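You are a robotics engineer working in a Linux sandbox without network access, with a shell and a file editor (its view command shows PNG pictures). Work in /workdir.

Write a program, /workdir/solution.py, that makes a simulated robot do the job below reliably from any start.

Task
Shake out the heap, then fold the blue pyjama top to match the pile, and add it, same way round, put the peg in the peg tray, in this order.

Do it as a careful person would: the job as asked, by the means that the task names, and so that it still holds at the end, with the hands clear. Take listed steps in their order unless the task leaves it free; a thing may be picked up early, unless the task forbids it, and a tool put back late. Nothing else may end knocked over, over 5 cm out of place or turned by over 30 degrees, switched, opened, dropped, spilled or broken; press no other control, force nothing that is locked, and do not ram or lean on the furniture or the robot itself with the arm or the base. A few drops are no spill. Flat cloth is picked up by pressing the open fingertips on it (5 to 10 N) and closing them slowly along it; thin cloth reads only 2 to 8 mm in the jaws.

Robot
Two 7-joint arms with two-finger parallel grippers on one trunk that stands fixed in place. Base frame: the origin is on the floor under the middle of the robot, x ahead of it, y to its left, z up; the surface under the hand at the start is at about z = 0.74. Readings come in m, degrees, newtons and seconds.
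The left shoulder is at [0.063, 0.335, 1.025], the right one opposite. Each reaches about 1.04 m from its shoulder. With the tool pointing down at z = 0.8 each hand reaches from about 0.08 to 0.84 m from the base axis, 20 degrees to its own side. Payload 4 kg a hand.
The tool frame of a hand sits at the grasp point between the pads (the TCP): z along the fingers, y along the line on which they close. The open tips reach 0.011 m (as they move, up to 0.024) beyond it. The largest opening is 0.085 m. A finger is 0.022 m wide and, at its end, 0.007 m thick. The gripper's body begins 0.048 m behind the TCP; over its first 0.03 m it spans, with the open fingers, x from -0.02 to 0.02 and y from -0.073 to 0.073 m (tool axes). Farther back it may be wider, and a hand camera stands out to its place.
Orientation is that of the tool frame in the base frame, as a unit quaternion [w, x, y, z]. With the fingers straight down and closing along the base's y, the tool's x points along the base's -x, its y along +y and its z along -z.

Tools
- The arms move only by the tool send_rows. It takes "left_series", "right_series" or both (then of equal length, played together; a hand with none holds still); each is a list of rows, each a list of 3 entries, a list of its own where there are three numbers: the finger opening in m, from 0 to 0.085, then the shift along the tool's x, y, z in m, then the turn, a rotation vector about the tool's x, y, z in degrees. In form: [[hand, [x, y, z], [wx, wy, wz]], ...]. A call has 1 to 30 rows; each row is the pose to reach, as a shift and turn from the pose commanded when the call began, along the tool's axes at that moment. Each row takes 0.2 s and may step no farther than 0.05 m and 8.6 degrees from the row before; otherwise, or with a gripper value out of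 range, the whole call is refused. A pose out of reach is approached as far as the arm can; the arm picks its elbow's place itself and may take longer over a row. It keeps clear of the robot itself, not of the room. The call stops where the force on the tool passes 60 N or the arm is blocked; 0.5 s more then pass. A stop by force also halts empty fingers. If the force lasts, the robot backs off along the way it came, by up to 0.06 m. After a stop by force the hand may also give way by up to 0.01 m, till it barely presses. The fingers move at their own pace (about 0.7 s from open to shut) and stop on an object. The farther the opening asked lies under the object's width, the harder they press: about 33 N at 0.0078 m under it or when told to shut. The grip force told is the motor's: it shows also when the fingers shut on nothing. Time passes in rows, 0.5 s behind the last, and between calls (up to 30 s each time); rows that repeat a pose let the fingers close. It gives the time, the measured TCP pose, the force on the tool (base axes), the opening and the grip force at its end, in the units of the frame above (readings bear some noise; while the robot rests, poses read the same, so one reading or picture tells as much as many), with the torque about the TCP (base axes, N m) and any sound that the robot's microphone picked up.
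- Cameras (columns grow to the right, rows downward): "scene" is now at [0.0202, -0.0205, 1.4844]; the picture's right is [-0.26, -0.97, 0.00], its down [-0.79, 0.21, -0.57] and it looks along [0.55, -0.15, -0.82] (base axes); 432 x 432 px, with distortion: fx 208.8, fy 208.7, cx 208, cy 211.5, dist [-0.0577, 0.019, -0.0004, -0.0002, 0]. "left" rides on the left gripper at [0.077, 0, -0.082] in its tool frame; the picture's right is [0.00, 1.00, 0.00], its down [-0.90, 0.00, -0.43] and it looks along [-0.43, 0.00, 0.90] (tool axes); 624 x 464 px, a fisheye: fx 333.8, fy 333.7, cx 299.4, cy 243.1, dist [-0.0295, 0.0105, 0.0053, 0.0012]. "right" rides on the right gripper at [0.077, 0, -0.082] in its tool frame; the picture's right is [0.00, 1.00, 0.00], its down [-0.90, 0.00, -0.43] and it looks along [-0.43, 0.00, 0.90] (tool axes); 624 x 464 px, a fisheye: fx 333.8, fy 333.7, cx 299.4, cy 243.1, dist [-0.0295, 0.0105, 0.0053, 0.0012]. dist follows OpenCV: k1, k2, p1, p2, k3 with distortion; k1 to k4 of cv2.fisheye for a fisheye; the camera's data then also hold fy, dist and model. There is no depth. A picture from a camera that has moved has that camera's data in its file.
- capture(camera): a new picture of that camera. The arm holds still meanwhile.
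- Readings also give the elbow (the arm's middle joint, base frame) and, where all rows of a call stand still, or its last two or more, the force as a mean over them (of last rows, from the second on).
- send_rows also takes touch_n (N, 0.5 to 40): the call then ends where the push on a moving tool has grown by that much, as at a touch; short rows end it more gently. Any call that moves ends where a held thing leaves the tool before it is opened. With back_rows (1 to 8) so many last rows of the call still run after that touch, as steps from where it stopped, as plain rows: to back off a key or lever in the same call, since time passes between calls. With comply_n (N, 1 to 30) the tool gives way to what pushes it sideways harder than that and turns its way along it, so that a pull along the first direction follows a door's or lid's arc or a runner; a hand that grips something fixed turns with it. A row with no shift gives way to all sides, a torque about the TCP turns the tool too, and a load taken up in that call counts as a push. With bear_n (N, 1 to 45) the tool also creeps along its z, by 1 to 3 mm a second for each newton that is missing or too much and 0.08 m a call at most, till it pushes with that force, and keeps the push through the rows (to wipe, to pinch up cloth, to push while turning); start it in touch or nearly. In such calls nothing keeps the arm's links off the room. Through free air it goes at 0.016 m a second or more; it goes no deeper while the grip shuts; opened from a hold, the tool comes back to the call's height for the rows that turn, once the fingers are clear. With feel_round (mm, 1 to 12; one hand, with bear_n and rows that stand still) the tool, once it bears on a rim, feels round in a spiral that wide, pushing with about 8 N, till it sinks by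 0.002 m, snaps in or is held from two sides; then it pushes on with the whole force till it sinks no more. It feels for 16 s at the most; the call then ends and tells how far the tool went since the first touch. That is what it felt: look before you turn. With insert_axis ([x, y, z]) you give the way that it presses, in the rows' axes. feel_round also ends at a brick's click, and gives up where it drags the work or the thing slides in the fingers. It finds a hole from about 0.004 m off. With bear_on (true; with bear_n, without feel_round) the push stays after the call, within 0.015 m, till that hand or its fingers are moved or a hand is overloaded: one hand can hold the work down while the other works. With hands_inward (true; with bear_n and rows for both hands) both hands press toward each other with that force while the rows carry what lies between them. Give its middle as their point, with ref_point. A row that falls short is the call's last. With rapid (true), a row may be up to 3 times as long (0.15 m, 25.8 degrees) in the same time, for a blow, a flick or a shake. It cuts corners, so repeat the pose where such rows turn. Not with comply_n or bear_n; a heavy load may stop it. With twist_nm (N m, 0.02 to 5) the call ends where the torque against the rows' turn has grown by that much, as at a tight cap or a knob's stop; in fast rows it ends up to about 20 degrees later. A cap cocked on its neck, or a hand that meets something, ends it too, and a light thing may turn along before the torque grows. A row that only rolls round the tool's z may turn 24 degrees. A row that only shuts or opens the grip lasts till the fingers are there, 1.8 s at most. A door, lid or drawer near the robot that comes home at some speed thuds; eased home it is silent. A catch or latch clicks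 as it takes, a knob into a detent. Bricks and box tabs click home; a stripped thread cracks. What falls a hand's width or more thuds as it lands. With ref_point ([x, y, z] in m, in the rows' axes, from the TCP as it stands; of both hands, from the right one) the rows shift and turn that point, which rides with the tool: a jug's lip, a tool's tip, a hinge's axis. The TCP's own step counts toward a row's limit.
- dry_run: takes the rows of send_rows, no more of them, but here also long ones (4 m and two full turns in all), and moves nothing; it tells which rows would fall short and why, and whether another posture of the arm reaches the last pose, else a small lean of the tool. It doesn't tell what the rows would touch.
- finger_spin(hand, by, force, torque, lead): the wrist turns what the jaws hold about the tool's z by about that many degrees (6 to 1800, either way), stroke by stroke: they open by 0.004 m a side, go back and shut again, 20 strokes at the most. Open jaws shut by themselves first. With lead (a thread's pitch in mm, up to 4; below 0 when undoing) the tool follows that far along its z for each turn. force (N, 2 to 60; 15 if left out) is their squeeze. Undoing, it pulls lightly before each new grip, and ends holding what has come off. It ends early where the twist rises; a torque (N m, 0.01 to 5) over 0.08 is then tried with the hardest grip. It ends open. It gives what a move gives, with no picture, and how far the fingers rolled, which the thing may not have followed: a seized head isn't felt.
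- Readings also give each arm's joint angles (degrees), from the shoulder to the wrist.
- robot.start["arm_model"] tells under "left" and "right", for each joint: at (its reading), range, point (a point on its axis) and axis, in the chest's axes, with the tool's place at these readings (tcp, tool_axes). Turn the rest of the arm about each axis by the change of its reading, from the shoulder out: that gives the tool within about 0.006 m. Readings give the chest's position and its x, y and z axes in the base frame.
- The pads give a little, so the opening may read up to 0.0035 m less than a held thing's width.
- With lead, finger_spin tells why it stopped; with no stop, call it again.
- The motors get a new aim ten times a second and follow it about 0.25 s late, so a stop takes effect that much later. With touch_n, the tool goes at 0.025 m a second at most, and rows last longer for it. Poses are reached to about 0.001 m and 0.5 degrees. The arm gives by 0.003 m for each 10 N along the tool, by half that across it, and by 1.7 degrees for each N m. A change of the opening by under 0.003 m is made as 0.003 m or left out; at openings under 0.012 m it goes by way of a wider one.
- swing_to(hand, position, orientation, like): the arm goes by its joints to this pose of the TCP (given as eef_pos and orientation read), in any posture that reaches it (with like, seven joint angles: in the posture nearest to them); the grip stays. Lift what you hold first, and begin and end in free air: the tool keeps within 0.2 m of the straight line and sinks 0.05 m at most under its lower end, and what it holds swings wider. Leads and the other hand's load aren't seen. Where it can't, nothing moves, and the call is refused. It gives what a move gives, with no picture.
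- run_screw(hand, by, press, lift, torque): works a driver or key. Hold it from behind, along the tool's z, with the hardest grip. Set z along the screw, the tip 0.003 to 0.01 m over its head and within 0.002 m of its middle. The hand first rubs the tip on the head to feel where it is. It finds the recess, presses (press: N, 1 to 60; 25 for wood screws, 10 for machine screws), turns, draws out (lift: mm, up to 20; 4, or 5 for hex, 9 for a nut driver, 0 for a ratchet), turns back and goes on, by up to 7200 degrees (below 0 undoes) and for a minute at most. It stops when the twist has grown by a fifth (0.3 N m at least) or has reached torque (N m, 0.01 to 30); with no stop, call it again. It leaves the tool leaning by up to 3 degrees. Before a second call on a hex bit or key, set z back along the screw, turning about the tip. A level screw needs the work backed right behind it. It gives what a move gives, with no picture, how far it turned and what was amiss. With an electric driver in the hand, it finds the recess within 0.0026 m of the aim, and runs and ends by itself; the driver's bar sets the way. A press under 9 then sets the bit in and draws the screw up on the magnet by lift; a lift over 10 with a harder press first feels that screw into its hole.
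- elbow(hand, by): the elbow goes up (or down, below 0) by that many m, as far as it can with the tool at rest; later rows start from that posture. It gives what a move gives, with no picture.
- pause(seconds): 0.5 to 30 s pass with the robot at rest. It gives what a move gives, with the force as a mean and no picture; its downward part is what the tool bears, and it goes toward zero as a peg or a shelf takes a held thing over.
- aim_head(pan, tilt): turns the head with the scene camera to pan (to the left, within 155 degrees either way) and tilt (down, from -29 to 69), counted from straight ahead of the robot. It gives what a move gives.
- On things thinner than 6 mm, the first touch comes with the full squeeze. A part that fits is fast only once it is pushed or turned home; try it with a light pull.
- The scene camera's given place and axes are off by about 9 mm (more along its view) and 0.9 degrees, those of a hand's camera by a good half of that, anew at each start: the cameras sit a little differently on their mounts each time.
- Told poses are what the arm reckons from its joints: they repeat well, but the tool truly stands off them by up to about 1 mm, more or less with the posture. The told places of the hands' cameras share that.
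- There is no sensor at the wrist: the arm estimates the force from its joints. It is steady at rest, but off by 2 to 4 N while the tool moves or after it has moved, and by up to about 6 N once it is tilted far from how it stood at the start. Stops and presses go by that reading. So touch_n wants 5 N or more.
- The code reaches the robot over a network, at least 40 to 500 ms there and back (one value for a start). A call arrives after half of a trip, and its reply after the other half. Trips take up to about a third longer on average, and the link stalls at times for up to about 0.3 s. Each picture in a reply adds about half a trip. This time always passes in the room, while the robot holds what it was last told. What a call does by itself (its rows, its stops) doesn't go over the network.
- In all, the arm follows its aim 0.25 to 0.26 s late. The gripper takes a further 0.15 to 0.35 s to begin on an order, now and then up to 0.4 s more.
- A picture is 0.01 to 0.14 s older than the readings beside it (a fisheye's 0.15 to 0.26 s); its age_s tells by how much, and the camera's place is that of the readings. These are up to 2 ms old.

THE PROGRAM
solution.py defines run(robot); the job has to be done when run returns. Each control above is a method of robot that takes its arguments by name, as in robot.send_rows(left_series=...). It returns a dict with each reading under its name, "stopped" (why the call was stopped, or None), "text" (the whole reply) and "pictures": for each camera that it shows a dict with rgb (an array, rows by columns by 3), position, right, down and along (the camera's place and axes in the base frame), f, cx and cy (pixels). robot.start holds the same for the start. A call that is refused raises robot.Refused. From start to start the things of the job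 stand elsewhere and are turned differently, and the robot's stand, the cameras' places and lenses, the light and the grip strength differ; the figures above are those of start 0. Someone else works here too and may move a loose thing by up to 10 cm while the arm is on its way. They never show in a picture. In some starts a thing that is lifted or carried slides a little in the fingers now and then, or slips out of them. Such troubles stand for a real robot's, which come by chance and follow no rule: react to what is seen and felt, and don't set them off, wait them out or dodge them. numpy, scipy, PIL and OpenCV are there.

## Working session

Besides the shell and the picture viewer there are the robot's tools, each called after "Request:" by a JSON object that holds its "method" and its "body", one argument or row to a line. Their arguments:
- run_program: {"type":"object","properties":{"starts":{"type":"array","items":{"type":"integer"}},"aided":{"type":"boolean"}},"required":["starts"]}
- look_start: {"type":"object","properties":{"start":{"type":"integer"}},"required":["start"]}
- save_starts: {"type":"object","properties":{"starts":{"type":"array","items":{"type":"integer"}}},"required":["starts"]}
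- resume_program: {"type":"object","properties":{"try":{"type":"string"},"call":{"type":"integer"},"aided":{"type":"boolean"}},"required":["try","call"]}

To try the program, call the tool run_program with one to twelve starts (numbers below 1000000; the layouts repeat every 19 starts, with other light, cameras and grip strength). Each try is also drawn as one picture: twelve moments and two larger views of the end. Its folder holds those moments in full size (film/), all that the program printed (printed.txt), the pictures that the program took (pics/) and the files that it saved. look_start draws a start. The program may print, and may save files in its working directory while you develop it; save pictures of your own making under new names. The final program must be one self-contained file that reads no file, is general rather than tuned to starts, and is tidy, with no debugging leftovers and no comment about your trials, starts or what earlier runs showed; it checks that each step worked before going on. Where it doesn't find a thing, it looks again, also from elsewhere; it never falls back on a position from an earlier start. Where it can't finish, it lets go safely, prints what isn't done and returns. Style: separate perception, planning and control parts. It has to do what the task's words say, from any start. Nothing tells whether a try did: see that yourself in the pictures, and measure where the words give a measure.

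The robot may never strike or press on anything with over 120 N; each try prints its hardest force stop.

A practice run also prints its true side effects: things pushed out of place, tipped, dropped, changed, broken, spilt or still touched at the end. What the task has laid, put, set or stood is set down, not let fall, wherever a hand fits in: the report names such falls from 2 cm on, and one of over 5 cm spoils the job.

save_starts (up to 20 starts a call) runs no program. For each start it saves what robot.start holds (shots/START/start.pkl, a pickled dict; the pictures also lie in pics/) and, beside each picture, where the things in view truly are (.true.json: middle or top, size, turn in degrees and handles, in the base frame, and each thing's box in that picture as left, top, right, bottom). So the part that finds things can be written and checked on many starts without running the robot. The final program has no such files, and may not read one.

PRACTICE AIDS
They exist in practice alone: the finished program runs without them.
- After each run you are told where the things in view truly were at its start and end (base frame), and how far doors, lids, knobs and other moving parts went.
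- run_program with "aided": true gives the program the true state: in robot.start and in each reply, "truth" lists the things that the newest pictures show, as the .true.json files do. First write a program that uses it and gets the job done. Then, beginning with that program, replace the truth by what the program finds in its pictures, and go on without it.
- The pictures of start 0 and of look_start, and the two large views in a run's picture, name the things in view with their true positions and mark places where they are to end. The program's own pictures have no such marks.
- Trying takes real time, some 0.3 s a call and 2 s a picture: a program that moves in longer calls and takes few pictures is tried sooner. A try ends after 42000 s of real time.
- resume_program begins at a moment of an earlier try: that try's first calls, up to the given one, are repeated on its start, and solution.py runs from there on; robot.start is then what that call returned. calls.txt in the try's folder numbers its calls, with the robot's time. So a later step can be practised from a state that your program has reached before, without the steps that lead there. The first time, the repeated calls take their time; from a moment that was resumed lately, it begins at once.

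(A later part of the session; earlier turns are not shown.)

```bash
cd /workdir && cat src/c_planning.py
```

```text
# -------------------------------------------------------------------------------------- planning

# Where a hand's fingertips go: its pinch, then the points it carries to, with the turn about the vertical at each.
# The jaws close along heading closing, give or take play. A rigid load keeps the lean that it was taken with.
# Over the way's last four legs the fingers are tilted by the rotation vector tilt.
Way = namedtuple('Way', 'points turns closing play rigid tilt', defaults=[False, np.zeros(3)])
# The tool's poses for a way (first over the pinch, last over the end) and the posture to begin in.
Route = namedtuple('Route', 'poses posture')
# What the top is taken by, and the points of its outline there; for the hem and the shoulders, the left hand's first.
Hold = namedtuple('Hold', 'kind points')


def fingers_down(yaw, lean=0.0):
    """Tool rotation(s): the jaws close along heading yaw + 90 and lean about that line."""
    yaw, lean = np.broadcast_arrays(yaw, lean)
    return Rotation.from_euler('ZY', np.stack([yaw, 180 + lean], -1), degrees=True)


def fingertips(pose):
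    return pose[0] + TIP * pose[1].apply(UP)


def camera_pose(xy, height, yaw, pitch=0.0):
    """Tool pose that holds the hand camera over a point, with that point in the free part of the picture."""
    rotation = Rotation.from_euler('y', -pitch, degrees=True) * fingers_down(yaw, 11)
    return above(xy, height) - rotation.apply(CAMERA), rotation


class Arm:
    """Kinematic model of one arm; every method works on a batch of postures."""

    RADII = np.array([0.05] * 3 + [0.07] + [0.05] * 4 + [0.055] + [0.045] * 3 + [0.03] * 2 + [0.02, 0.03, 0.04])
    TIP_BALL = 14
    COMFORT = np.array([30, 30, 30, 12, 40, 14, 25])    # joint margins below which a posture costs
    REACH = 0.3, 0.675                                  # easy distances of the wrist from the shoulder

    def __init__(self, start, hand):
        model = start['arm_model'][hand]
        chest, axes = np.array(start['chest position']), np.array(start['chest axes']).T
        self.side = SIDE[hand]
        self.rest = np.array(model['at'])
        self.low, self.high = np.array(model['range']).T
        self.low[3], self.high[3], self.low[5] = 18, self.high[3] + 4, -5    # no straight elbow or wrist
        self.points = np.array(model['point']) @ axes.T + chest
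        self.axes = np.array(model['axis']) @ axes.T
        self.axes /= length(self.axes)[:, None]
        self.tcp = axes @ model['tcp'] + chest
        self.tool = axes @ np.array(model['tool_axes']).T
        self.shoulder = self.points[1]
        self.hand_length = length(self.tcp - self.points[5]) + TIP

    def forward(self, joints):
        """TCP, tool axes, joint places and joint axes."""
        turn, shift = np.tile(np.eye(3), (len(joints), 1, 1)), np.zeros((len(joints), 3))
        points, axes = [], []
        for angles, point, axis in zip(np.radians(joints - self.rest).T, self.points, self.axes):
            points.append(turn @ point + shift)
            axes.append(turn @ axis)
            turn = turn @ Rotation.from_rotvec(angles[:, None] * axis).as_matrix()
            shift = points[-1] - turn @ point
        return turn @ self.tcp + shift, turn @ self.tool, np.stack(points, 1), np.stack(axes, 1)

    def follow(self, joints, position, rotation, steps=2):
        """Postures that the arm takes when it goes to nearby poses with the least joint motion."""
        for _ in range(steps):
            tcp, tool, points, axes = self.forward(joints)
            error = np.hstack([position - tcp, 0.3 * (rotation * Rotation.from_matrix(tool).inv()).as_rotvec()])
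            rates = np.concatenate([np.cross(axes, tcp[:, None] - points), 0.3 * axes], 2)
            step = (rates @ np.linalg.solve(rates.transpose(0, 2, 1) @ rates + 2e-4 * np.eye(6), error[..., None]))[..., 0]
            joints = joints + np.degrees(step) / np.maximum(1, 2 * np.abs(step).max(1))[:, None]
        return joints

    def posture(self, position, rotation, swivel):
        """Elbow-up postures for poses, with the elbow swung outward by swivel degrees."""
        bearing = heading((position - self.shoulder).T)
        yaw = heading(rotation.apply([0, 1, 0]).T) - 90
        roll = -self.side * wrapped(yaw - bearing - 180)
        joints = np.tile([0.0, 30, 0, 85, 0, 65, 0], (len(position), 1))
        joints[:, 0], joints[:, 2], joints[:, 4] = -self.side * bearing - 0.9 * swivel, -1.1 * swivel, 0.6 * swivel
        joints[:, 6] = np.clip(roll - 0.3 * swivel, -160, 160)
        return self.follow(joints, position, rotation, 12)

    def balls(self, joints):
        """Middles of the balls (of RADII) that stand for the links, the gripper and its camera."""
        tcp, tool, points, _ = self.forward(joints)
        x, y, z = tool.transpose(2, 0, 1)
        shoulder, elbow, wrist = points[:, 1], points[:, 3], points[:, 5]
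        return np.stack([shoulder + (elbow - shoulder) * t for t in (0.4, 0.6, 0.8, 1)]
                        + [elbow + (wrist - elbow) * t for t in (0.2, 0.4, 0.6, 0.8, 1)]
                        + [tcp - z * back for back in (0.24, 0.17, 0.11)]
                        + [tcp - z * 0.06 + y * out for out in (-0.03, 0.03)]
                        + [tcp, tcp - z * 0.09 + x * 0.077, tcp - z * 0.17 + x * 0.05], 1)

    def within_reach(self, tip, rotation):
        """The rotations, leant to or from the shoulder as little as lets the fingertips reach a point."""
        leans = np.array(sorted(range(-39, 72, 3), key=abs))
        tilts = Rotation.from_rotvec(leans[:, None] * np.r_[unit(heading(tip - self.shoulder) - 90), 0], degrees=True)
        wrists = tip - self.hand_length * np.einsum('lij,nj->nli', tilts.as_matrix(), rotation.apply(UP))
        distances = length(wrists - self.shoulder)
        return tilts[np.abs(distances - distances.clip(*self.REACH)).argmin(1)] * rotation

    def vantage(self, xy, height, yaw=None, pitch=20):
        """A camera pose over a point, or as near to it as the arm easily reaches."""
        for share in np.arange(0, 0.8, 0.02):
            pose = camera_pose(xy + share * (self.shoulder[:2] - xy), height, 180 - 90 * self.side if yaw is None else yaw, pitch)
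            if length(pose[0] - pose[1].apply(UP) * (self.hand_length - TIP) - self.shoulder) < self.REACH[1]:
                break
        return pose


class Room:
    """What stands on the table, and the free lane in which the top is folded; its u runs from the table's edge away from the robot."""

    def __init__(self, edge, outlines, pile):
        def cost(lane):
            laid = [lane.world((hem, 0) - cut) for hem in (0.46, self.depth + 0.025)]
            crowding = (np.maximum(0, 0.045 - self.clearance(laid)) ** 4).mean() ** 0.25
            return crowding + 0.04 * abs(lane.world((0.25, 0))[1] - 0.03) + 0.0002 * abs(lane.angle)

        self.pile = pile
        self.others = distance_to(outlines & (GRID_XY[..., 0] > edge + 0.1) & (pile.patch.distance > 0.14))
        self.depth = max(0.7 - edge, 0.438)    # how far up the lane the hem is laid
        cut = np.vstack([spaced(line, 0.02) * (1, share) for line in CUT.values() for share in (-1, 0, 1)]).clip(-0.22, (1, 0.22))
        self.lane = min((Frame(edge + 0.1 * abs(unit(angle)[1]), y, angle)
                         for y, angle in product(np.arange(-0.1, 0.285, 0.01), range(-24, 25, 2))), key=cost)

    def clearance(self, xy):
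        """Distance from the board under the pile, and from the other things less the gripper's girth."""
        board = (np.abs(self.pile.frame.local(xy)) - self.pile.size / 2).max(-1) - 0.028
        return np.minimum(sample(self.others, xy) - 0.04, board)

    def support(self, xy):
        """Height of what cloth lies on at a point."""
        return self.pile.height if sample(self.pile.patch.distance, [xy])[0] < 0.012 else 0.0

    def spot(self, u):
        return self.lane.world((u, 0))

    def landing(self, u, widest):
        """Middle and gap for two hands that glide down the lane to u, as far apart as they freely can."""
        def cost(choice):
            w, gap = choice
            approach = self.lane.world(list(product(u + np.linspace(0, 0.1, 5), (w - gap / 2, w + gap / 2))))
            return abs(w) - 0.7 * gap + 5 * max(0, 0.02 - self.clearance(approach).min())

        w, gap = min(product(np.arange(-0.08, 0.085, 0.005), widest * np.linspace(1, 0.7, 16)), key=cost)
        return self.lane.world((u, w)), gap

    def turn_to_face(self, points):
        """The turn that sets two points across the lane, the first on the left."""
        return wrapped(self.lane.angle + 90 - heading(points[0] - points[1]))

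    def gaps(self, balls):
        """Free space round the balls of an arm; things of unknown height count as 0.1 tall."""
        heights = balls[..., 2] - TABLE_Z
        over_table = heights + (np.arange(len(Arm.RADII)) == Arm.TIP_BALL)
        return np.minimum.reduce([over_table, np.maximum(sample(self.others, balls[..., :2]) - 0.01, heights - 0.1),
                                  np.maximum(sample(self.pile.patch.distance, balls[..., :2]), heights - self.pile.height)]) - Arm.RADII


class Planner:
    """Chooses how the hands are held along their ways: clear of joint limits, the room and each other."""

    Option = namedtuple('Option', 'cost balls route')

    def __init__(self, arms, room):
        self.arms, self.room = arms, room

    def options(self, hand, way):
        """The cheapest routes for one hand."""
        arm = self.arms[hand]
        offsets = [yaw for yaw in range(0, 360, min(30, way.play // 2 or 30)) if abs(wrapped(yaw, 180)) <= way.play]
        leans = [(0, 1)] + list(product((-36, -24, -12, 12, 24, 36), (1,) if way.rigid else (1, 0)))
        offset, lean, kept, swivel = np.array([(o, *l, s) for o, l, s in product(offsets, leans, (0, 25, 50))], float).T
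        points = [way.points[0] + 0.17 * UP, *way.points, way.points[-1] + 0.17 * UP]
        poses = []
        for index, (point, turn) in enumerate(zip(points, [0, *way.turns, way.turns[-1]])):
            tilt = Rotation.from_rotvec(way.tilt * np.clip(1 + (index - len(way.points)) / 4, 0, 1), degrees=True)
            rotation = tilt * fingers_down(way.closing - 90 + offset + turn, lean * kept if index > 1 else lean)
            if index in (0, len(points) - 1) or (index > 1 and not way.rigid):
                rotation = arm.within_reach(point, rotation)
            lowest_edge = 0.011 * np.abs(rotation.apply([1, 0, 0])[:, 2:])
            poses.append((point - TIP * rotation.apply(UP) + lowest_edge * UP, rotation))
        postures = joints = arm.posture(*poses[0], swivel)
        strain, balls = 0, []
        for (start, first), (end, last) in zip(poses, poses[1:]):
            for t in (0.3, 0.65, 1):
                position = start + (end - start) * t
                joints = arm.follow(joints, position, first * Rotation.from_rotvec((first.inv() * last).as_rotvec() * t))
                balls.append(arm.balls(joints))
                margins = np.minimum(joints - arm.low, arm.high - joints)
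                strain = np.maximum(strain, (np.maximum(0, 1 - margins / arm.COMFORT) ** 2).sum(1)
                                    + 300 * np.maximum(0, length(balls[-1][:, arm.TIP_BALL] - position) - 0.002))
        balls = np.stack(balls, 1).astype(np.float32)
        gaps = np.min([self.room.gaps(balls[:, 1:] - np.diff(balls, axis=1) * back) for back in (0, 0.25, 0.5, 0.75)], (0, 2, 3))
        crowding = np.maximum(0, 0.6 - gaps / 0.025) ** 2 + 400 * np.maximum(0, -0.008 - gaps)
        askew = (wrapped(offset, 180) / max(way.play, 1)) ** 2
        costs = strain + crowding + swivel / 400 + (lean / 45) ** 2 + (1.5 * askew + (lean / 35) ** 4 if way.play < 90 else 0.1 * askew)
        return [self.Option(costs[i], balls[i], Route([(p[i], r[int(i)]) for p, r in poses], postures[i]))
                for i in np.argsort(costs)[:48]]

    def cheapest(self, ways):
        """Cost and routes for the ways of one hand or of both."""
        options = {hand: self.options(hand, way) for hand, way in ways.items()}
        best, routes = np.inf, None
        for choice in sorted(product(*options.values()), key=lambda choice: sum(option.cost for option in choice)):
            cost = sum(option.cost for option in choice)
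            if cost > best:
                break
            if len(choice) == 2:
                gap = (length(choice[0].balls[:, :, None] - choice[1].balls[:, None]) - Arm.RADII[:, None] - Arm.RADII).min()
                cost += 1.5 * max(0, 1 - gap / 0.05) ** 2
            if cost < best:
                best, routes = cost, {hand: option.route for hand, option in zip(options, choice)}
        return best, routes

    def routes(self, alternatives, limit=6):
        """Routes per hand for the cheapest of some sets of ways."""
        cost, routes = min(map(self.cheapest, alternatives), key=lambda plan: plan[0], default=(np.inf, None))
        if cost > limit:
            raise Failed('the arms cannot reach there')
        return routes


def ready_to_fold(planner, lie, least_fit):
    """The top's frame if it lies flat on its front in the lane, collar toward the robot and both sides in reach; else None."""
    room = planner.room
    body, fit = fit_body(lie.top, lie.frame)
    placed = abs(wrapped(body.angle - room.lane.angle - 180)) < 20 and length(room.lane.local(body.origin) - (room.depth, 0)) < 0.09
    if placed and fit > least_fit and not lie.top.shows_print():
        with suppress(Failed):
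            for side in (1, -1):
                planner.routes(ways_to_fold_side(room, lie.top, body, side), limit=4.5)
            return body
    return None


def open_edges(room, lie):
    """The holds by an edge of the top whose both ends lie open, the most promising first.

    An edge that hung free lies flat, so each of them opens the next: a side, the shoulders, the hem.
    """
    if lie.top.area < 0.07:
        return []
    sides = (1, -1) if lie.top.shows_print() else (-1, 1)    # of the left and the right hand, to lay the top on its front
    (hems, hem_gaps), (shoulders, shoulder_gaps), (cuffs, cuff_gaps) = (
        zip(*(lie.corner(name, side) for side in sides)) for name in ('hem', 'shoulder', 'cuff'))
    hem_open = (lie.top.area > 0.09 and max(hem_gaps) < 0.052 and length(hems[0] - hems[1]) > 0.245
                and np.abs(sample(lie.top.distance, spaced(hems, 0.01))).max() < 0.025)
    by_hem = [Hold('hem', hems)] if hem_open else []
    by_shoulders = [Hold('shoulders', shoulders)] if max(shoulder_gaps) < 0.075 and length(shoulders[0] - shoulders[1]) > 0.2 else []
    by_side = [Hold('side', (hems[i], cuffs[i])) for i in np.argsort(np.add(hem_gaps, cuff_gaps))
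               if hem_gaps[i] < 0.04 and cuff_gaps[i] < 0.07 and lie.shows('side', sides[i], 0.02) > 0.6]
    if hem_open and abs(room.turn_to_face(hems)) > 125:
        return by_side + [Hold('hem', hems[::-1])] + by_shoulders
    return by_hem + (by_shoulders + by_side if max(shoulder_gaps) < 0.03 else by_side + by_shoulders)


def possible_holds(room, lie, done):
    """The holds to shake the top out by, best first; done lists the kinds that were used before."""
    top = lie.top
    if room.support(top.middle) and top.shows_print():    # a packet that is to be folded anew
        corners = room.pile.frame.world(room.pile.size * [(0.5, 0.45), (0.5, -0.45)])
        return [Hold('shoulders', [top.nearest(corner) for corner in corners])] + [Hold('tip', [tip]) for tip in outer_tips(top)]
    repeated = [kind for kind in done[-1:] if kind == 'side' or done[-2:] == [kind] * 2]
    holds = [hold for hold in open_edges(room, lie) if hold.kind not in repeated] if 'tip' in done[-11:] else []
    near = top.outline[room.lane.local(top.outline)[:, 0].argmin()]
    reach = length(top.outline - near)
    reach[top.tips(120)] += 0.04
    ends = near, top.outline[reach.argmax()]
    if done[-1:] == ['tip']:
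        return holds + [Hold('ends', ends)] * bool(length(ends[0] - ends[1]) > 0.36) + [Hold('tip', ends[1:]), Hold('tip', ends[:1])]
    tips = outer_tips(top)
    if done[-1:] == ['ends']:    # go on with a corner that hung free
        tips.sort(key=lambda tip: -room.lane.local(tip)[0])
    return holds + [Hold('tip', [tip]) for tip in tips]


def pair_ways(grips, closing, play, stations, **manner):
    """Ways for two hands that hold cloth between them; a station is (middle, turn, gap, height)."""
    across = heading(grips['left'] - grips['right'])
    return {hand: Way([grips[hand]] + [above(middle + SIDE[hand] * gap / 2 * unit(across + turn), height)
                                       for middle, turn, gap, height in stations],
                      [0] + [station[1] for station in stations], closing, play, **manner) for hand in HANDS}


def narrowed(routes, gap):
    """The routes of both hands, drawn together wherever they are farther apart than a gap."""
    lines = [fingertips(left) - fingertips(right) for left, right in zip(routes['left'].poses, routes['right'].poses)]
    return {hand: route._replace(poses=[(position - SIDE[hand] * line * max(0, 1 - gap / length(line)) / 2, rotation)
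                                        for (position, rotation), line in zip(route.poses, lines)]) for hand, route in routes.items()}


def raising(room, grips, goal, gap):
    """Three stations that lift the cloth clear to a goal, where the hands are side by side."""
    middle, line = (grips['left'] + grips['right'])[:2] / 2, grips['left'] - grips['right']
    turn = room.turn_to_face([grips[hand] for hand in HANDS])
    return [(0.9 * middle + 0.1 * goal, 0.1 * turn, min(gap, length(line)), 0.19),
            (0.45 * middle + 0.55 * goal, 0.55 * turn, gap, 0.38), (goal, turn, gap, 0.5)]


def grip_at(room, xy, height):
    return above(xy, room.support(xy) + height)


def ways_by_one_tip(room, top, hold):
    """Lift the top by a tip and drag it out toward the robot."""
    grip = top.inside(hold.points[0], 0.045)
    hang = room.spot(0.28)
    points = [grip_at(room, grip, 0.012), above(0.7 * grip + 0.3 * hang, 0.27), above(hang, 0.57)]
    points += [above(room.spot(u), height) for u, height in ((0.56, 0.46), (0.4, 0.25), (0.08, 0.015))]
    return [{hand: Way(points, [0] * len(points), heading(grip - hold.points[0]), 90)} for hand in HANDS]


def ways_by_two_points(room, top, hold):
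    """Lift the top by two points, stretch it and lay it out toward the robot."""
    orders = [order for order in (hold.points, hold.points[::-1]) if abs(room.turn_to_face(order)) < 125]
    alternatives = []
    for order in orders[:1 if hold.kind == 'shoulders' else 2]:
        grips = {hand: grip_at(room, top.inside(point, 0.045), 0.008) for hand, point in zip(HANDS, order)}
        line = grips['left'] - grips['right']
        widest = 0.48 if hold.kind == 'ends' else min(length(line) + 0.07, 0.48)
        aside = 0.02 * room.lane.axes[1] * (1 if order is hold.points else -1) * (hold.kind == 'side')    # the collar lies beyond the cuff
        stations = raising(room, grips, room.spot(0.3), min(length(line), 0.4) - 0.015)
        hang, turn = stations[-1][:2]
        end, gap = room.landing(0.1, widest)
        stations += [(hang, turn, widest, 0.5), (room.spot(0.55) + aside, turn, widest, 0.39),
                     (room.spot(0.37) + aside, turn, widest, 0.23), (end, turn, gap, 0.013)]
        alternatives.append(pair_ways(grips, heading(line) + 90, 90, stations))
    return alternatives


def ways_by_hem(room, top, hold):
    """Lift the top by its hem and lay it down away from the robot."""
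    grips = {hand: grip_at(room, top.inside(point, 0.05), 0.005) for hand, point in zip(HANDS, hold.points)}
    line = grips['left'] - grips['right']
    gap = np.clip(0.255, length(line), length(line) + 0.026) + 0.004    # draws the wrinkles out of the hem
    stations = raising(room, grips, room.spot(room.depth - 0.42), gap)
    stations += [(room.spot(room.depth - back), stations[-1][1], gap, height)
                 for back, height in ((0.45, 0.44), (0.27, 0.31), (0.0, 0.012))]
    return [pair_ways(grips, heading(line) + 90, 60, stations)]


def plan_shake(planner, lie, done):
    """The best hold that the arms can reach, with their routes."""
    holds = possible_holds(planner.room, lie, done)
    for limit, hold in [*product((2.5, 4.5), (hold for hold in holds if hold.kind != 'tip')), *product((2.5, 6), holds)]:
        ways = {'tip': ways_by_one_tip, 'hem': ways_by_hem}.get(hold.kind, ways_by_two_points)
        with suppress(Failed):
            return hold.kind, planner.routes(ways(planner.room, lie.top, hold), limit)
    raise Failed('the arms cannot reach the top')


def tipping(direction, degrees):
    """The tilt that lets the fingertips trail a hand going in a direction, so that the edge they hold falls flat."""
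    return degrees * np.r_[unit(direction + 90), 0]


def fold_way(start, direction, travel, heights, play, tilt):
    """An arc from a pinch to a release."""
    points = [above(start + unit(direction) * travel * (1 - np.cos(t * np.pi)) / 2,
                    np.interp(t, (0, 1), heights) + 0.4 * travel * np.sin(t * np.pi)) for t in (0, 0.25, 0.5, 0.75, 1)]
    return Way(points, [0] * len(points), direction, play, tilt=tipping(direction, tilt))


def ways_to_fold_side(room, top, body, side):
    """Fold a side in at half the pile's width, by the hem's corner and the sleeve's tip."""
    inset = EDGE_PINCH[1]
    uw = body.local(top.points) * (1, side)
    outermost = uw[np.argmax(np.where(uw[:, 0] > 0.26, uw @ (0.3, 1), -1))]
    sleeve = uw[length(uw - outermost) < 0.04, 0].mean().clip(0.29, 0.35)
    ways = []
    for u, tuck, release, play in ((0.028, TUCK[0], 0.02, 30), (sleeve, TUCK[1], 0.028, 60)):
        w = (side * top.span(body, 0, u)).max() - inset
        w -= np.clip(0.025 - room.clearance([body.world((u, side * w))])[0], 0, 0.04)
        travel = min(2 * (w - inset), w + 0.2) - room.pile.size[1] + 2 * tuck    # closing the jaws draws some cloth in
        if travel < 0.02:
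            raise Failed('the top is too narrow to fold')
        ways.append(fold_way(body.world((u, side * w)), body.angle - 90 * side, travel, (0.004, release), play, 43))
    return [dict(zip(HANDS, order)) for order in (ways, ways[::-1])]


def end_grips(top, frame, inward, sideways):
    """Places (u, w) near both corners of the end from which u runs, by the hand that is nearer."""
    start = frame.local(top.outline)[:, 0].min()
    across = top.span(frame, 0, start + 0.035) + (sideways, -sideways)
    hands = HANDS if abs(wrapped(frame.angle)) > 90 else HANDS[::-1]
    return {hand: np.array([top.span(frame, 1, w)[0] + inward, w]) for hand, w in zip(hands, across)}


def ways_to_fold_in_half(top, body):
    """Bring the hem up along the middle of the strip, to just short of the collar."""
    hem, chest = (body.world((u, top.span(body, 0, u).mean())) for u in (0.035, 0.33))
    strip = Frame(*hem, heading(chest - hem))
    grips = end_grips(top, strip, DEEP_PINCH[1], 0.019)
    crease = (np.mean([u for u, _ in grips.values()]) + strip.local(top.outline)[:, 0].max() - 0.053) / 2
    return [{hand: fold_way(strip.world(grip), strip.angle, 2 * (crease - grip[0]), (0.007, 0.03), 20, 12) for hand, grip in grips.items()}]


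def ways_to_pile(room, top, packet, size, aim):
    """Lift the packet by its fold, set its collar on the pile and lay the rest down front up, at aim in the pile's frame."""
    pile = room.pile
    grips = {hand: grip_at(room, packet.world(grip), 0.015) for hand, grip in end_grips(top, packet, FOLD_PINCH[1], 0.022).items()}
    middle, gap = (grips['left'] + grips['right'])[:2] / 2, length(grips['left'] - grips['right'])
    turn, hang, ahead = wrapped(pile.frame.angle - packet.angle, 180), size[0] - 0.038, unit(packet.angle)
    end = 0.028 - size[0] / 2
    stations = [(middle + 0.05 * ahead, 0, gap, room.support(middle) + 0.12), (middle + 0.12 * ahead, 0, gap, pile.height + hang + 0.065)]
    stations += [(pile.frame.world(aim + (u, 0)), turn, gap, pile.height + height) for u, height in
                 ((0.128, hang + 0.065), (0.105, hang - 0.005), (0.01, 0.62 * hang), (end + 0.028, 0.056), (end, 0.023))]
    return [pair_ways(grips, packet.angle, 0, stations, tilt=tipping(pile.frame.angle + 180, 30))]


def ways_for_peg(peg, tray):
    """Take the peg across its middle and bring it low over the tray's rim, to lie along the tray."""
    start, goal = peg.rectangle()[0], tray.rectangle()[0]
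    points = [above(start.origin, 0.003), above(start.origin, 0.075), above(goal.origin, 0.075), above(goal.origin, 0.003)]
    turn = wrapped(goal.angle - start.angle, 180)
    return [{hand: Way(points, [0, 0, by, by], start.angle + 90, 0, rigid=True)}
            for hand in HANDS for by in (turn, turn - np.copysign(180, turn))]
```

```bash
cd /workdir && cat src/e_task.py
```

```text
# ------------------------------------------------------------------------------------------ task

SHAKES, FOLDS = 30, 8    # how often these are tried at most
PATIENCE = 3000          # seconds after which the top is not folded anew


class Job:
    """The steps of the job; each looks at what it did before the next begins."""

    VIEWPOINTS = np.array([(0.45, 0.1), (0.45, -0.35), (0.45, 0.4), (0.45, -0.6), (0.7, 0.2), (0.7, -0.4), (0.3, -0.1)])

    def __init__(self, robot):
        self.hands = Hands(robot)
        self.room = self.planner = None

    def find(self, name, near, altitude=0.58, height=None):
        """The patch of a thing: looked for round a point first, then all over the table."""
        found = None
        for xy in (np.asarray(near), *self.VIEWPOINTS):
            for _ in range(3):
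                hand = 'left' if xy[1] > (-0.08 if name == 'top' else 0.08) else 'right'
                camera = self.hands.look_from(hand, self.hands.arms[hand].vantage(xy + (0, 0.02 * SIDE[hand]), altitude))
                patch = View(camera, height or LOOKS[name].height).find(name)
                if not patch:
                    break
                found = patch if not found or patch.whole or patch.area > found.area else found
                if patch.whole and length(patch.middle - xy) < 0.3 * altitude:
                    return patch
                xy = patch.better_viewpoint()
            if found:
                return found
            altitude = 0.58
        raise Failed(f'the {name} is nowhere to be seen')

    def calibrate(self, hand, name, xy, others):
        """Learn how a hand's camera sits from views of a thing and from other poses. Gives the corrected pictures."""
        arm = self.hands.arms[hand]
        xy = xy + 0.04 * unit(heading(arm.shoulder[:2] - xy))
        poses = others + [camera_pose(xy, 0.45, 180 + arm.side * turn) for turn in (70, -110)]
        cameras = [self.hands.look_from(hand, pose) for pose in poses]
        self.hands.mount_error[hand] = mount_error(cameras, name)
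        return [remounted(camera, self.hands.mount_error[hand]) for camera in cameras]

    def survey(self):
        """Calibrate both hand cameras and map the table."""
        left, right = (self.hands.arms[hand] for hand in HANDS)
        xy = self.find('pile', self.VIEWPOINTS[1]).middle
        cameras = self.calibrate('right', 'pile', xy, [right.vantage(xy + (dx, 0), 0.45, pitch=5) for dx in (-0.07, 0.12)])
        piles = [View(camera, LOOKS['pile'].height).find('pile') for camera in cameras]
        if not all(piles):
            raise Failed('the pile does not show from all sides')
        pile = read_pile(self.find('pile', piles[-1].middle, 0.45, outline_height(*piles[:2])))
        xy = self.find('top', self.VIEWPOINTS[0]).middle
        cameras = self.calibrate('left', 'top', xy, [left.vantage(xy + (0.14, 0.12), 0.55), left.vantage(xy - (0.14, 0), 0.45, pitch=0)])
        views = [View(camera, 0) for camera in cameras]
        edge = np.vstack([view.table_edge() for view in views])
        if not len(edge):
            raise Failed("the table's edge does not show")
        self.room = Room(np.median(edge[:, 0]), views[0].sharp_outlines() | views[-1].sharp_outlines(), pile)
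        self.planner = Planner(self.hands.arms, self.room)

    def look(self):
        return self.find('top', self.room.spot(self.room.depth - 0.22))

    def look_at_pile(self):
        pile = self.room.pile
        self.room.pile = read_pile(self.find('pile', pile.frame.origin, 0.45, pile.patch.view.height))

    def let_go(self):
        """Lay down the cloth that the hands hold, over the lane, and lift them clear."""
        hands = self.hands
        holding = [hand for hand in HANDS if hands.holds(hand)]
        empty = [hand for hand in HANDS if hand not in holding]
        hands.set_opening({hand: 0.04 for hand in empty if hands.opening[hand] < 0.03})
        for hand in empty:
            hands.raise_hand(hand, 0.17)
        tips = {hand: fingertips(hands.measured(hand)) for hand in holding}
        if any(tip[2] - TABLE_Z > self.room.support(tip[:2]) + 0.04 for tip in tips.values()):
            middle = np.mean(list(tips.values()), 0)
            for hand in empty:
                hands.shift({hand: (0, 0.15 * SIDE[hand], 0)})
                with suppress(Failed):
                    hands.swing(hand, hands.rest_pose(hand))
            stations = above(self.room.spot(0.35), max(middle[2] - TABLE_Z, 0.3)), above(self.room.spot(0.15), 0.03)
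            hands.move({hand: [hands.lower_to(hand, station + (tip - middle) * (0.6, 0.6, 0)) for station in stations]
                        for hand, tip in tips.items()})
        hands.set_opening(dict.fromkeys(holding, 0.04))
        for hand in holding:
            hands.raise_hand(hand, 0.17)

    def shake_out(self, kind, routes):
        """Lift the top, shake it and lay it down again."""
        hands = self.hands
        hands.pick_up(routes, 0.03 if kind == 'hem' else 0.033)
        hanging = 4 if kind == 'tip' else 5
        hands.carry(routes, 3, hanging)
        if kind not in ('tip', 'hem'):
            routes = narrowed(routes, hands.stretch(routes, hanging))
            hanging += 1
        hands.shake(routes, (0.05, 0, -0.03) if kind == 'hem' else (0, 0, -0.1))
        hands.carry(routes, hanging)
        hands.release(routes)

    def spread_out(self, done):
        """Shake the top out till it lies flat on its front, collar toward the robot. Gives its patch and frame."""
        for attempt in range(SHAKES):
            try:
                lie = Lie(self.look())
                body = done and ready_to_fold(self.planner, lie, 0.6 if attempt < 12 else 0.35)
                if body:
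                    return lie.top, body
                kind, routes = plan_shake(self.planner, lie, done)
                done.append(kind)
                self.shake_out(kind, routes)
            except Failed:
                self.let_go()
        raise Failed('the top never lay flat')

    def fold(self, top, body):
        """Fold the sides in and the hem up. Gives the packet's patch and the heading of its collar."""
        along = np.linspace(0.04, 0.36, 9)
        crease = self.room.pile.size[1] / 2 - np.interp(along, (0, 0.32), TUCK)
        for side in (1, -1):
            routes = self.planner.routes(ways_to_fold_side(self.room, top, body, side))
            self.hands.fold_over(routes, body.angle - 90 * side, EDGE_PINCH[0])
            top = self.look()
            if side == 1:
                body = fit_body(top, body, side)[0]
            beyond = [(side * top.span(body, 0, u)).max() for u in along] - crease
            if beyond.max() > 0.024 or beyond.min() < -0.028:
                raise Failed('a side did not fold in straight')
        routes = self.planner.routes(ways_to_fold_in_half(top, body))
        self.hands.fold_over(routes, body.angle, DEEP_PINCH[0])
        top = self.find('top', body.world((0.33, 0)), 0.5, 0.015)
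        if not is_square(top, body.angle, self.room.pile.size - 0.011):    # it spreads a little when it is carried
            raise Failed('the packet is not square')
        return top, body.angle

    def add_to_pile(self, top, collar):
        """Lay the packet on the pile, and lay it anew while it is not square on it."""
        hands, pile, aim = self.hands, self.room.pile, np.zeros(2)
        for _ in range(3):
            routes = self.planner.routes(ways_to_pile(self.room, top, *top.rectangle(collar), aim))
            collar = pile.frame.angle
            hands.pick_up(routes, FOLD_PINCH[0], step=0.025)
            hands.carry(routes, 3, 5, step=0.025)
            hands.carry(routes, 5, step=0.03)
            hands.release(routes, stroke=-0.02 * unit(collar))
            top = self.find('top', pile.frame.origin, 0.45, pile.height + 0.008)
            if not is_neat(top, pile):
                raise Failed('the packet does not lie neatly on the pile')
            edges = pile.frame.local(top.outline)
            edges = np.array([edges.min(0) + pile.size / 2, edges.max(0) - pile.size / 2])
            if np.abs(edges).max() < 0.021:
                return
            aim = aim - 0.7 * edges.mean(0).clip(-0.03, 0.03)
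        raise Failed('the packet does not lie square on the pile')

    def fold_and_pile(self):
        self.survey()
        shakes = []
        for attempts_left in range(FOLDS - 1, -1, -1):
            flat = self.spread_out(shakes)
            try:
                packet = self.fold(*flat)
                self.look_at_pile()
                return self.add_to_pile(*packet)
            except Failed:
                if not attempts_left or self.hands.reading['time_s'] > PATIENCE:
                    raise
                self.let_go()

    def move_peg(self, peg, tray):
        """Take the peg and set it down in the tray, looking last thing before each descent."""
        hands = self.hands
        routes = self.planner.routes(ways_for_peg(peg, tray))
        (hand, route), = routes.items()
        over, grip, lifted, brought, floor, _ = route.poses
        hands.reach(routes, 0.05)
        if not View(hands.picture(hand), peg.view.height).still_shows('peg', peg):
            raise Failed('the peg has been moved')
        hands.move({hand: [(grip[0] + 0.025 * UP, grip[1])]})
        hands.move({hand: [grip]}, step=0.005, touch_n=8)
        if not hands.is_at(hand, grip, 0.006, 3):
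            raise Failed('the fingers met something over the peg')
        hands.set_opening({hand: 0})
        try:
            if not 0.008 < hands.width(hand) < 0.028:
                raise Failed('the fingers missed the peg')
            hands.carry(routes, 2, 4, step=0.03)
            if not View(hands.picture(hand), tray.view.height).still_shows('tray', tray):
                raise Failed('the tray has been moved')
            if not self.set_down(hand, floor):
                raise Failed('the peg met something over the tray')
        except Failed:
            if hands.holds(hand):
                hands.raise_hand(hand, 0.075)
                hands.move({hand: [lifted]}, step=0.03)
                self.set_down(hand, grip)
            raise
        hands.release(routes, 0.036)

    def set_down(self, hand, pose):
        """Lower the peg till it rests. Returns whether it got down to the table or to a thin floor on it."""
        self.hands.move({hand: [(pose[0] + 0.04 * UP, pose[1])]}, step=0.02)
        for _ in range(2):
            self.hands.move({hand: [pose]}, step=0.005, touch_n=6)
            if self.hands.is_at(hand, pose, 0.009, 3):
                return True
        return False

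    def put_peg_away(self):
        peg, tray, problem = (self.VIEWPOINTS[1],) * 2 + (None,)
        for _ in range(8):
            patches = self.find('tray', tray, 0.4), self.find('peg', peg, 0.4)
            tray, peg = (patch.middle for patch in patches)
            if (sample(patches[0].distance, patches[1].outline) < 0).all():
                return
            try:
                self.move_peg(*patches[::-1])
                peg = tray
            except Failed as failure:
                problem = failure
                self.hands.set_opening({hand: 0.036 for hand in HANDS if self.hands.opening[hand] == 0})
                self.let_go()
        raise Failed(f'the peg is not in the tray: {problem}')


def run(robot):
    job = Job(robot)
    steps = [('shaking out the top, folding it and adding it to the pile', job.fold_and_pile),
             ('putting the peg in its tray', job.put_peg_away)]
    try:
        while steps:
            steps[0][1]()
            steps.pop(0)
    except Failed as failure:
        print(f'Not done: {"; ".join(name for name, _ in steps)} ({failure}).')
    with suppress(Failed):
        job.let_go()
        job.hands.go({})
```

```bash
cd /workdir && cat src/b_perception.py
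```

```text
# ------------------------------------------------------------------------------------ perception

CELL, GRID, CORNER = 0.002, (500, 750), np.array([1.05, 0.7])
GRID_XY = CORNER - np.indices(GRID).transpose(1, 2, 0) * CELL

# What a thing looks like: a test on its red and blue (see View), its least and largest area, its outline's height.
Looks = namedtuple('Looks', 'test least most height')
LOOKS = {'top': Looks(lambda red, blue: (blue - red > 0.42) & (blue > -0.28 * red), 0.006, 0.3, 0.004),
         'pile': Looks(lambda red, blue: (blue < -0.22) & (red < -0.25 * blue) & (red > -0.3), 0.015, 0.1, 0.04),
         'board': Looks(lambda red, blue: (red > 0.04) & (red > -0.38 * blue), 0.015, 0.1, 0.008),
         'peg': Looks(lambda red, blue: (red > 0.35) & (blue > -0.2), 0.0002, 0.003, 0.012),
         'tray': Looks(lambda red, blue: (red < -0.6) & (np.abs(blue) < -0.28 * red), 0.002, 0.03, 0.03),
         'print': Looks(lambda red, blue: (blue < -0.07) & (blue + red < -0.14) & (red < 0.06), 0.00016, 0.005, 0.004)}

Pile = namedtuple('Pile', 'frame size height patch')    # u points to the collar


def sample(grid, xy):
    """Values of a table map at points of the base frame."""
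    cells = np.moveaxis((CORNER - np.asarray(xy)) / CELL, -1, 0)
    values = ndimage.map_coordinates(grid, cells.reshape(2, -1), float, order=1, mode='nearest')
    return values.reshape(cells.shape[1:])


def distance_to(mask):
    return cv2.distanceTransform((~mask).astype(np.uint8), cv2.DIST_L2, cv2.DIST_MASK_PRECISE).clip(0, 1000) * CELL


def project(camera, points):
    """Pixels at which a fisheye camera shows points."""
    x, y, z = np.moveaxis((points - camera['position']) @ camera['axes'].T, -1, 0)
    radius = np.hypot(x, y) + 1e-9
    angle = np.arctan2(radius, z)
    scale = angle * (1 + sum(k * angle ** (2 * n + 2) for n, k in enumerate(camera['dist']))) / radius
    return np.stack([camera['f'] * x * scale + camera['cx'], camera['fy'] * y * scale + camera['cy']], -1)


def clear_pixels(camera, position, rotation, opening):
    """The part of a hand camera's picture that the lens covers and the gripper leaves free."""
    clear = np.zeros(camera['rgb'].shape[:2], np.uint8)
    cv2.circle(clear, (round(camera['cx']), round(camera['cy'])), round(camera['f']), 1, -1)
    clear[:3] = clear[-3:] = clear[:, :3] = clear[:, -3:] = 0
    finger = (-0.016, 0.016), (opening / 2 - 0.006, opening / 2 + 0.014), (-0.035, 0.028 - 0.14 * opening)
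    linkage = (-0.02, 0.022), (opening / 4, 0.08), (-0.06, -0.018)
    body = (-0.03, 0.03), (0.0, 0.04), (-0.07, -0.04)
    for (xs, ys, zs), side in product((finger, linkage, body), (1, -1)):
        pixels = project(camera, position + rotation.apply(list(product(xs, side * np.linspace(*ys, 4), zs))))
        cv2.fillConvexPoly(clear, cv2.convexHull(pixels.astype(np.int32)), 0)
    return clear


def remounted(camera, error):
    """The camera's data with a shift and a turn along its own axes put right."""
    return {**camera, 'position': camera['position'] + error[:3] @ camera['axes'],
            'axes': Rotation.from_rotvec(error[3:]).as_matrix() @ camera['axes']}


class View:
    """A picture redrawn as a map of the level plane at a height."""

    def __init__(self, camera, height):
        self.camera, self.height = camera, height
        pixels = project(camera, np.dstack([GRID_XY, np.full(GRID, TABLE_Z + height)])).astype(np.float32)
        self.rgb = cv2.remap(camera['rgb'], pixels, None, cv2.INTER_LINEAR)
        self.seen = cv2.remap(camera['clear'], pixels, None, cv2.INTER_NEAREST) > 0
        red, green, blue = np.log(cv2.GaussianBlur(self.rgb.astype(np.float32), (0, 0), 0.8) + 4).transpose(2, 0, 1)
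        red, blue = red - green, blue - green
        table = self.seen & (np.abs(red - 0.07) < 0.2) & (np.abs(blue + 0.1) < 0.22)
        table &= (length(GRID_XY - camera['position'][:2]) < 0.45) & (self.rgb.max(2) < 250)
        if table.sum() < 500:
            raise Failed('the camera does not show the table')
        table &= green >= np.percentile(green[table], 60)
        # Brightness and colour as log ratios to the table top, which cancels the light's cast.
        self.light, self.red, self.blue = (c - np.median(c[table]) for c in (green, red, blue))

    def colour(self, name):
        mask = LOOKS[name].test(self.red, self.blue) & self.seen & (self.light > -2.3)
        gap = 9 if name == 'peg' else 3    # the peg's spring parts its colour in two
        return cv2.morphologyEx(cv2.medianBlur(mask.astype(np.uint8), 3), cv2.MORPH_CLOSE, np.ones((gap, gap))) > 0

    def pile_mask(self):
        """Sunlight bleaches parts of the pile and of its board, so both are grown from their colours till they meet."""
        pile, board = (distance_to(~self.colour(name)) > 0.005 for name in ('pile', 'board'))
        seeds = np.where(pile, 1, 2 * (board | (distance_to(pile) > 0.15))).astype(np.int32)
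        relief = np.dstack([200 + 100 * self.light, 100 + 400 * self.red, 200 + 50 * self.blue]).clip(0, 255).astype(np.uint8)
        pile = (cv2.watershed(relief, seeds) == 1) & self.seen
        return pile & (distance_to(distance_to(~pile) > 0.03) < 0.037)

    def find(self, name):
        """The largest patch that looks like the thing, or None."""
        mask = self.pile_mask() if name == 'pile' else self.colour(name)
        contours = cv2.findContours(mask.astype(np.uint8), cv2.RETR_EXTERNAL, cv2.CHAIN_APPROX_NONE)[0]
        contours = [c for c in contours if LOOKS[name].least < cv2.contourArea(c) * CELL ** 2 < LOOKS[name].most]
        return Patch(self, max(contours, key=cv2.contourArea)) if contours else None

    def still_shows(self, name, patch):
        """Whether a thing lies where an earlier view had it, as far as this view reaches."""
        now = self.colour(name)
        return now.sum() > 0.2 * len(patch.points) and (patch.distance[now] < 0.007).mean() > 0.9

    def table_edge(self):
        """Points along the near edge of the table; none if it does not show."""
        usable = distance_to(~self.seen) > 0.01
        drop = -np.gradient(cv2.GaussianBlur(np.exp(self.light), (0, 0), 1.5), axis=0) * usable
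        share = (ndimage.maximum_filter1d(drop, 7, axis=0) > 0.03).sum(1) / np.maximum(usable.sum(1), 120)
        if share[:-16].max() <= 0.7:
            return np.zeros((0, 2))
        first = np.argmax(share > 0.7)
        band = drop[first:first + 14]
        columns = np.flatnonzero(band.max(0) > 0.03)
        rows = first + band.argmax(0)[columns]
        before, peak, after = (drop[rows + k, columns] for k in (-1, 0, 1))
        rows = rows + np.clip(0.5 * (before - after) / (before - 2 * peak + after - 1e-9), -1, 1)
        points = CORNER - np.c_[rows, columns] * CELL
        return points[np.abs(points[:, 0] - np.median(points[:, 0])) < 0.004]

    def sharp_outlines(self):
        """The long, crisp outlines of things other than the top; shadows are softer, but for short ones that start at it."""
        slope = np.hypot(*np.gradient(cv2.GaussianBlur(self.light, (0, 0), 1.0)))
        from_top = distance_to(self.colour('top'))
        crisp = (slope - cv2.GaussianBlur(slope, (0, 0), 4) > 0.012) & (distance_to(~self.seen) > 0.01) & (from_top > 0.06)
        count, labels, boxes, _ = cv2.connectedComponentsWithStats(crisp.astype(np.uint8))
        least = np.where(ndimage.minimum(from_top, labels, np.arange(count)) < 0.085, 0.2, 0.07)
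        return crisp & (length(boxes[:, 2:4]) * CELL > least)[labels]


class Patch:
    """The area that one thing covers in a view. Its outline runs anticlockwise in steps of CELL."""

    def __init__(self, view, contour):
        self.view = view
        self.mask = cv2.drawContours(np.zeros(GRID, np.uint8), [contour], -1, 1, -1) > 0
        line = ndimage.gaussian_filter1d(CORNER - contour[:, 0, ::-1] * CELL, 1.2, axis=0, mode='wrap')
        self.outline = spaced(np.vstack([line, line[:1]]), CELL)[:-1]
        self.points = GRID_XY[self.mask]
        self.middle = self.points.mean(0)
        self.area = len(self.points) * CELL ** 2
        self.distance = distance_to(self.mask) - distance_to(~self.mask)
        self.cut_off = GRID_XY[~view.seen & (self.distance < 0.005)]
        self.whole = not len(self.cut_off)

    def better_viewpoint(self):
        """The middle of the patch, reckoning with more of it where the view cuts it off."""
        middle = (self.outline.min(0) + self.outline.max(0)) / 2
        return middle if self.whole else middle + 0.04 * unit(heading(self.cut_off.mean(0) - middle))

    def rectangle(self, angle=None):
        """Frame and size of the smallest rectangle round the patch; u lies nearest to angle, or along the long side."""
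        middle, size, turned = cv2.minAreaRect(self.outline.astype(np.float32))
        angle = turned + 90 * (size[1] > size[0]) if angle is None else angle + wrapped(turned - angle, 90)
        frame = Frame(*middle, angle)
        return frame, np.ptp(frame.local(self.outline), axis=0) + CELL

    def span(self, frame, axis, at):
        """Least and greatest other coordinate of the patch where its u (axis 0) or w (axis 1) has a value."""
        local = frame.local(self.points)
        across = local[np.abs(local[:, axis] - at) < 0.007, 1 - axis]
        if not len(across):
            raise Failed('the top does not lie as it should')
        return np.array([across.min(), across.max()])

    def nearest(self, xy):
        return self.outline[length(self.outline - xy).argmin()]

    def inside(self, xy, radius):
        """Middle of the part of the patch that lies round a point of its outline."""
        return self.points[length(self.points - xy) < radius].mean(0)

    def tips(self, widest):
        """Indices of the outline's outward corners that are sharper than widest."""
        back, ahead = (np.roll(self.outline, k, 0) - self.outline for k in (15, -15))
        angles = ndimage.gaussian_filter1d((heading(back.T) - heading(ahead.T)) % 360, 1, mode='wrap')
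        return np.flatnonzero((angles == ndimage.minimum_filter1d(angles, 17, mode='wrap')) & (angles < widest))

    def stitched(self):
        """For each point of the outline, whether a dark line of stitches runs just inside it."""
        inward = unit(heading((np.roll(self.outline, -6, 0) - np.roll(self.outline, 6, 0)).T) + 90).T
        light = sample(self.view.light, self.outline[:, None] + inward[:, None] * np.arange(0.005, 0.028, 0.001)[:, None])
        light = ndimage.uniform_filter1d(light, 15, axis=0, mode='wrap')
        return (np.minimum(light[:, :-10], light[:, 10:]) - light[:, 5:-5]).max(1) > 0.03

    def shows_print(self):
        """Whether the yellow moon on the top's front shows."""
        within = distance_to(self.distance > 0.04) > 0.052
        return (self.view.colour('print') & within).sum() * CELL ** 2 > LOOKS['print'].least


def mount_error(cameras, name):
    """How a hand camera truly sits on its mount.

    All pictures must agree on the table's edge, and the last two, taken from one point half a turn
    apart, also on the middle of a thing.
    """
    def seen_anew(camera, error, xy, height):
        rays = (np.c_[xy, np.full(len(xy), TABLE_Z + height)] - camera['position']) @ camera['axes'].T
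        camera = remounted(camera, error)
        rays = rays @ camera['axes']
        return (camera['position'] + rays * (TABLE_Z + height - camera['position'][2]) / rays[:, 2:])[:, :2]

    def misfits(error):
        parts = [error / [0.005, 0.005, 0.01, 0.007, 0.007, 0.005]]
        if edges:
            x = np.concatenate([seen_anew(camera, error, points, 0)[:, 0] for camera, points in edges])
            parts.append((x - x.mean()) / 0.002)
        if all(patch and patch.whole for patch in pair):
            first, second = (seen_anew(p.view.camera, error, p.middle[None], p.view.height)[0] for p in pair)
            parts.append((first - second) / 0.0005)
        return np.concatenate(parts)

    edges = [(camera, View(camera, 0).table_edge()) for camera in cameras]
    edges = [(camera, points[::len(points) // 12]) for camera, points in edges if len(points) > 50]
    pair = [View(camera, LOOKS[name].height).find(name) for camera in cameras[-2:]]
    return optimize.least_squares(misfits, np.zeros(6), x_scale=0.01, loss='soft_l1').x


def outline_height(first, second):
    """The height at which two views from different places agree on the middle of a thing."""
    slopes = [(p.view.camera['position'][:2] - p.middle) / (p.view.camera['position'][2] - TABLE_Z - p.view.height)
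              for p in (first, second)]
    closing = slopes[0] - slopes[1]
    return first.view.height + (second.middle - first.middle) @ closing / (closing @ closing)


def read_pile(patch):
    """The pile's rectangle; its collar is at the end with the darker seams."""
    frame, size = patch.rectangle()
    seams = np.abs(patch.view.light - cv2.GaussianBlur(patch.view.light, (0, 0), 3))
    spots = np.array(list(product(np.linspace(0.2, 0.38, 20), np.linspace(-0.25, 0.25, 30)))) * size
    ahead, behind = (sample(seams, frame.world(spots * end)).mean() for end in (1, -1))
    frame = Frame(*frame.origin, wrapped(frame.angle + 180 * (behind > ahead)))
    return Pile(frame, size + 0.004, patch.view.height + 0.012, patch)    # its edges are rounded


class Lie:
    """How the top lies: its cut is put over it where most of their outlines, and the stitches along them, agree."""

    def __init__(self, top):
        self.top = top
        cut, along, seams = [], [], []
        for (name, line), side in product(CUT.items(), (1, -1)):
            points = spaced(line, 0.009) @ (1, 1j * side)    # points and turns of the plane as complex numbers
            cut += list((points[1:] + points[:-1]) / 2)
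            along += list(-side * np.diff(points) / abs(np.diff(points)))
            seams += [name in ('hem', 'cuff', 'collar')] * (len(points) - 1)
        cut, along, seams = np.array(cut), np.array(along), np.array(seams)
        outline = top.outline @ (1, 1j)
        ahead = np.exp(1j * np.angle(np.roll(outline, -5) - np.roll(outline, 5)))
        turns = ahead[::7, None] / along[::2]
        origins, turns = (outline[::7, None] - turns * cut[::2]).reshape(-1, 1), turns.reshape(-1, 1)

        gaps, near = self.nearest(outline, origins + turns * cut)
        agreement = np.exp(-(gaps / 0.012) ** 2) * np.maximum(0, (turns * along / ahead[near]).real) ** 4
        agreement *= np.where(top.stitched()[near], np.where(seams, 2, 0.3), np.where(seams, 0.5, 1))
        local = (outline[::7] - origins) / turns
        gaps, near = self.nearest(cut, local)
        beyond = np.clip(gaps / 0.04 - 0.4, 0, 1) * (((local - cut[near]) / along[near]).imag < 0)
        best = np.argmax(agreement.sum(1) - 1.5 * beyond.sum(1))
        self.frame = Frame(origins[best, 0].real, origins[best, 0].imag, np.degrees(np.angle(turns[best, 0])))

    @staticmethod
    def nearest(points, queries):
        return cKDTree(np.c_[points.real, points.imag]).query(np.stack([queries.real, queries.imag], -1))

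    def corner(self, name, side):
        """The outline's point nearest to where a corner of the cut belongs, and how far from there it is."""
        place = self.frame.world(np.multiply(CORNERS[name], (1, side)))
        return self.top.nearest(place), length(self.top.nearest(place) - place)

    def shows(self, name, side, within):
        """The share of an edge of the cut that lies on the outline."""
        return (np.abs(sample(self.top.distance, self.frame.world(spaced(CUT[name], 0.01) * (1, side)))) < within).mean()


def fit_body(top, guess, folded=0):
    """Fit the cut closely, but for the sleeves and a side that is folded in. Gives its frame and how well its worst part fits."""
    def gaps(pose, points):
        shear, stretch = pose[3:]
        return sample(top.distance, Frame(*pose[:3]).world(points @ [[1 + stretch, 0], [shear, 1]]))

    lines = CUT['hem'], CUT['side'], CUT['shoulder'] + CUT['collar']
    parts = [spaced(line, step) * (1, side) for line, step in zip(lines, (0.01, 0.012, 0.004)) for side in (1, -1)]
    parts = [part[part[:, 1] * folded < 0.07] for part in parts]
    start, units, points = np.r_[guess.origin, guess.angle, 0, 0], np.array([0.01, 0.01, 3, 0.03, 0.02]), np.vstack(parts)
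    pose = start + units * optimize.least_squares(lambda change: np.r_[gaps(start + units * change, points), 0.005 * change[3:]],
                                                  np.zeros(5), loss='soft_l1', f_scale=0.005).x
    return Frame(*pose[:3]), min((np.abs(gaps(pose, part)) < 0.015).mean() for part in parts if len(part)) * (pose[4] > -0.07)


def outer_tips(top):
    """Corners of the outline, those that stick out most first."""
    tips = top.outline[top.tips(120)]
    return sorted(tips if len(tips) else top.outline, key=lambda tip: -length(tip - top.middle))


def neckline(top, frame, size):
    """Where on a packet the curved seam of the collar has its lowest point (u, w), and how dark it is."""
    darkness = cv2.GaussianBlur(top.view.light, (0, 0), 3) - top.view.light
    across = np.linspace(-0.05, 0.05, 31)
    seam = np.c_[0.07 - np.sqrt(0.07 ** 2 - across ** 2), across]
    places = np.array(list(product(size[0] / 2 - np.arange(0.035, 0.11, 0.002), np.arange(-0.04, 0.041, 0.002))))
    scores = sample(darkness * (top.distance < -0.008), frame.world(places[:, None] + seam)).clip(-0.1, 0.1).mean(1)
    return places[scores.argmax()], scores.max()


def has_pleat(top, frame, size):
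    """Whether a step in brightness runs across the lower half of a packet."""
    slope = np.tensordot(unit(frame.angle), np.gradient(cv2.GaussianBlur(top.view.light, (0, 0), 0.8)), 1)
    plain = (top.distance < -0.012) & (distance_to(~top.view.colour('top')) > 0.007)
    u, w, slant = np.array(list(product(np.arange(-size[0] / 2, 0, CELL), (-0.03, 0, 0.03), np.linspace(-0.2, 0.2, 5)))).T[..., None]
    across = np.linspace(-0.045, 0.045, 31)
    lines = frame.world(np.stack([u + slant * across, w + across], -1))
    return np.abs(sample(slope * plain, lines).clip(-0.08, 0.08).mean(1)).max() > 0.025


def is_square(top, angle, wanted):
    """Whether a packet has straight edges and the size that is wanted."""
    frame, size = top.rectangle(angle)
    sides = np.abs([top.span(frame, 0, u) for u in np.linspace(-0.4, 0.35, 16) * size[0]])
    return np.abs(size - wanted).max() < 0.023 and top.area > 0.84 * size.prod() and (sides - np.median(sides, 0)).max() < 0.011


def is_neat(top, pile):
    """Whether the packet covers the pile, is smooth and square and shows its front, with the collar in the middle of its end."""
    bare = top.view.colour('pile') & (top.distance > 0.025) & (pile.patch.distance < 0.1)
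    if bare.sum() * CELL ** 2 > 0.0002:
        return False
    frame, size = top.rectangle(pile.frame.angle)
    (u, w), darkness = neckline(top, frame, size)
    collar_shows = darkness > 0.025 and abs(w) < 0.015 and u > size[0] / 2 - 0.088
    return collar_shows and top.shows_print() and is_square(top, frame.angle, pile.size) and not has_pleat(top, frame, size)
```

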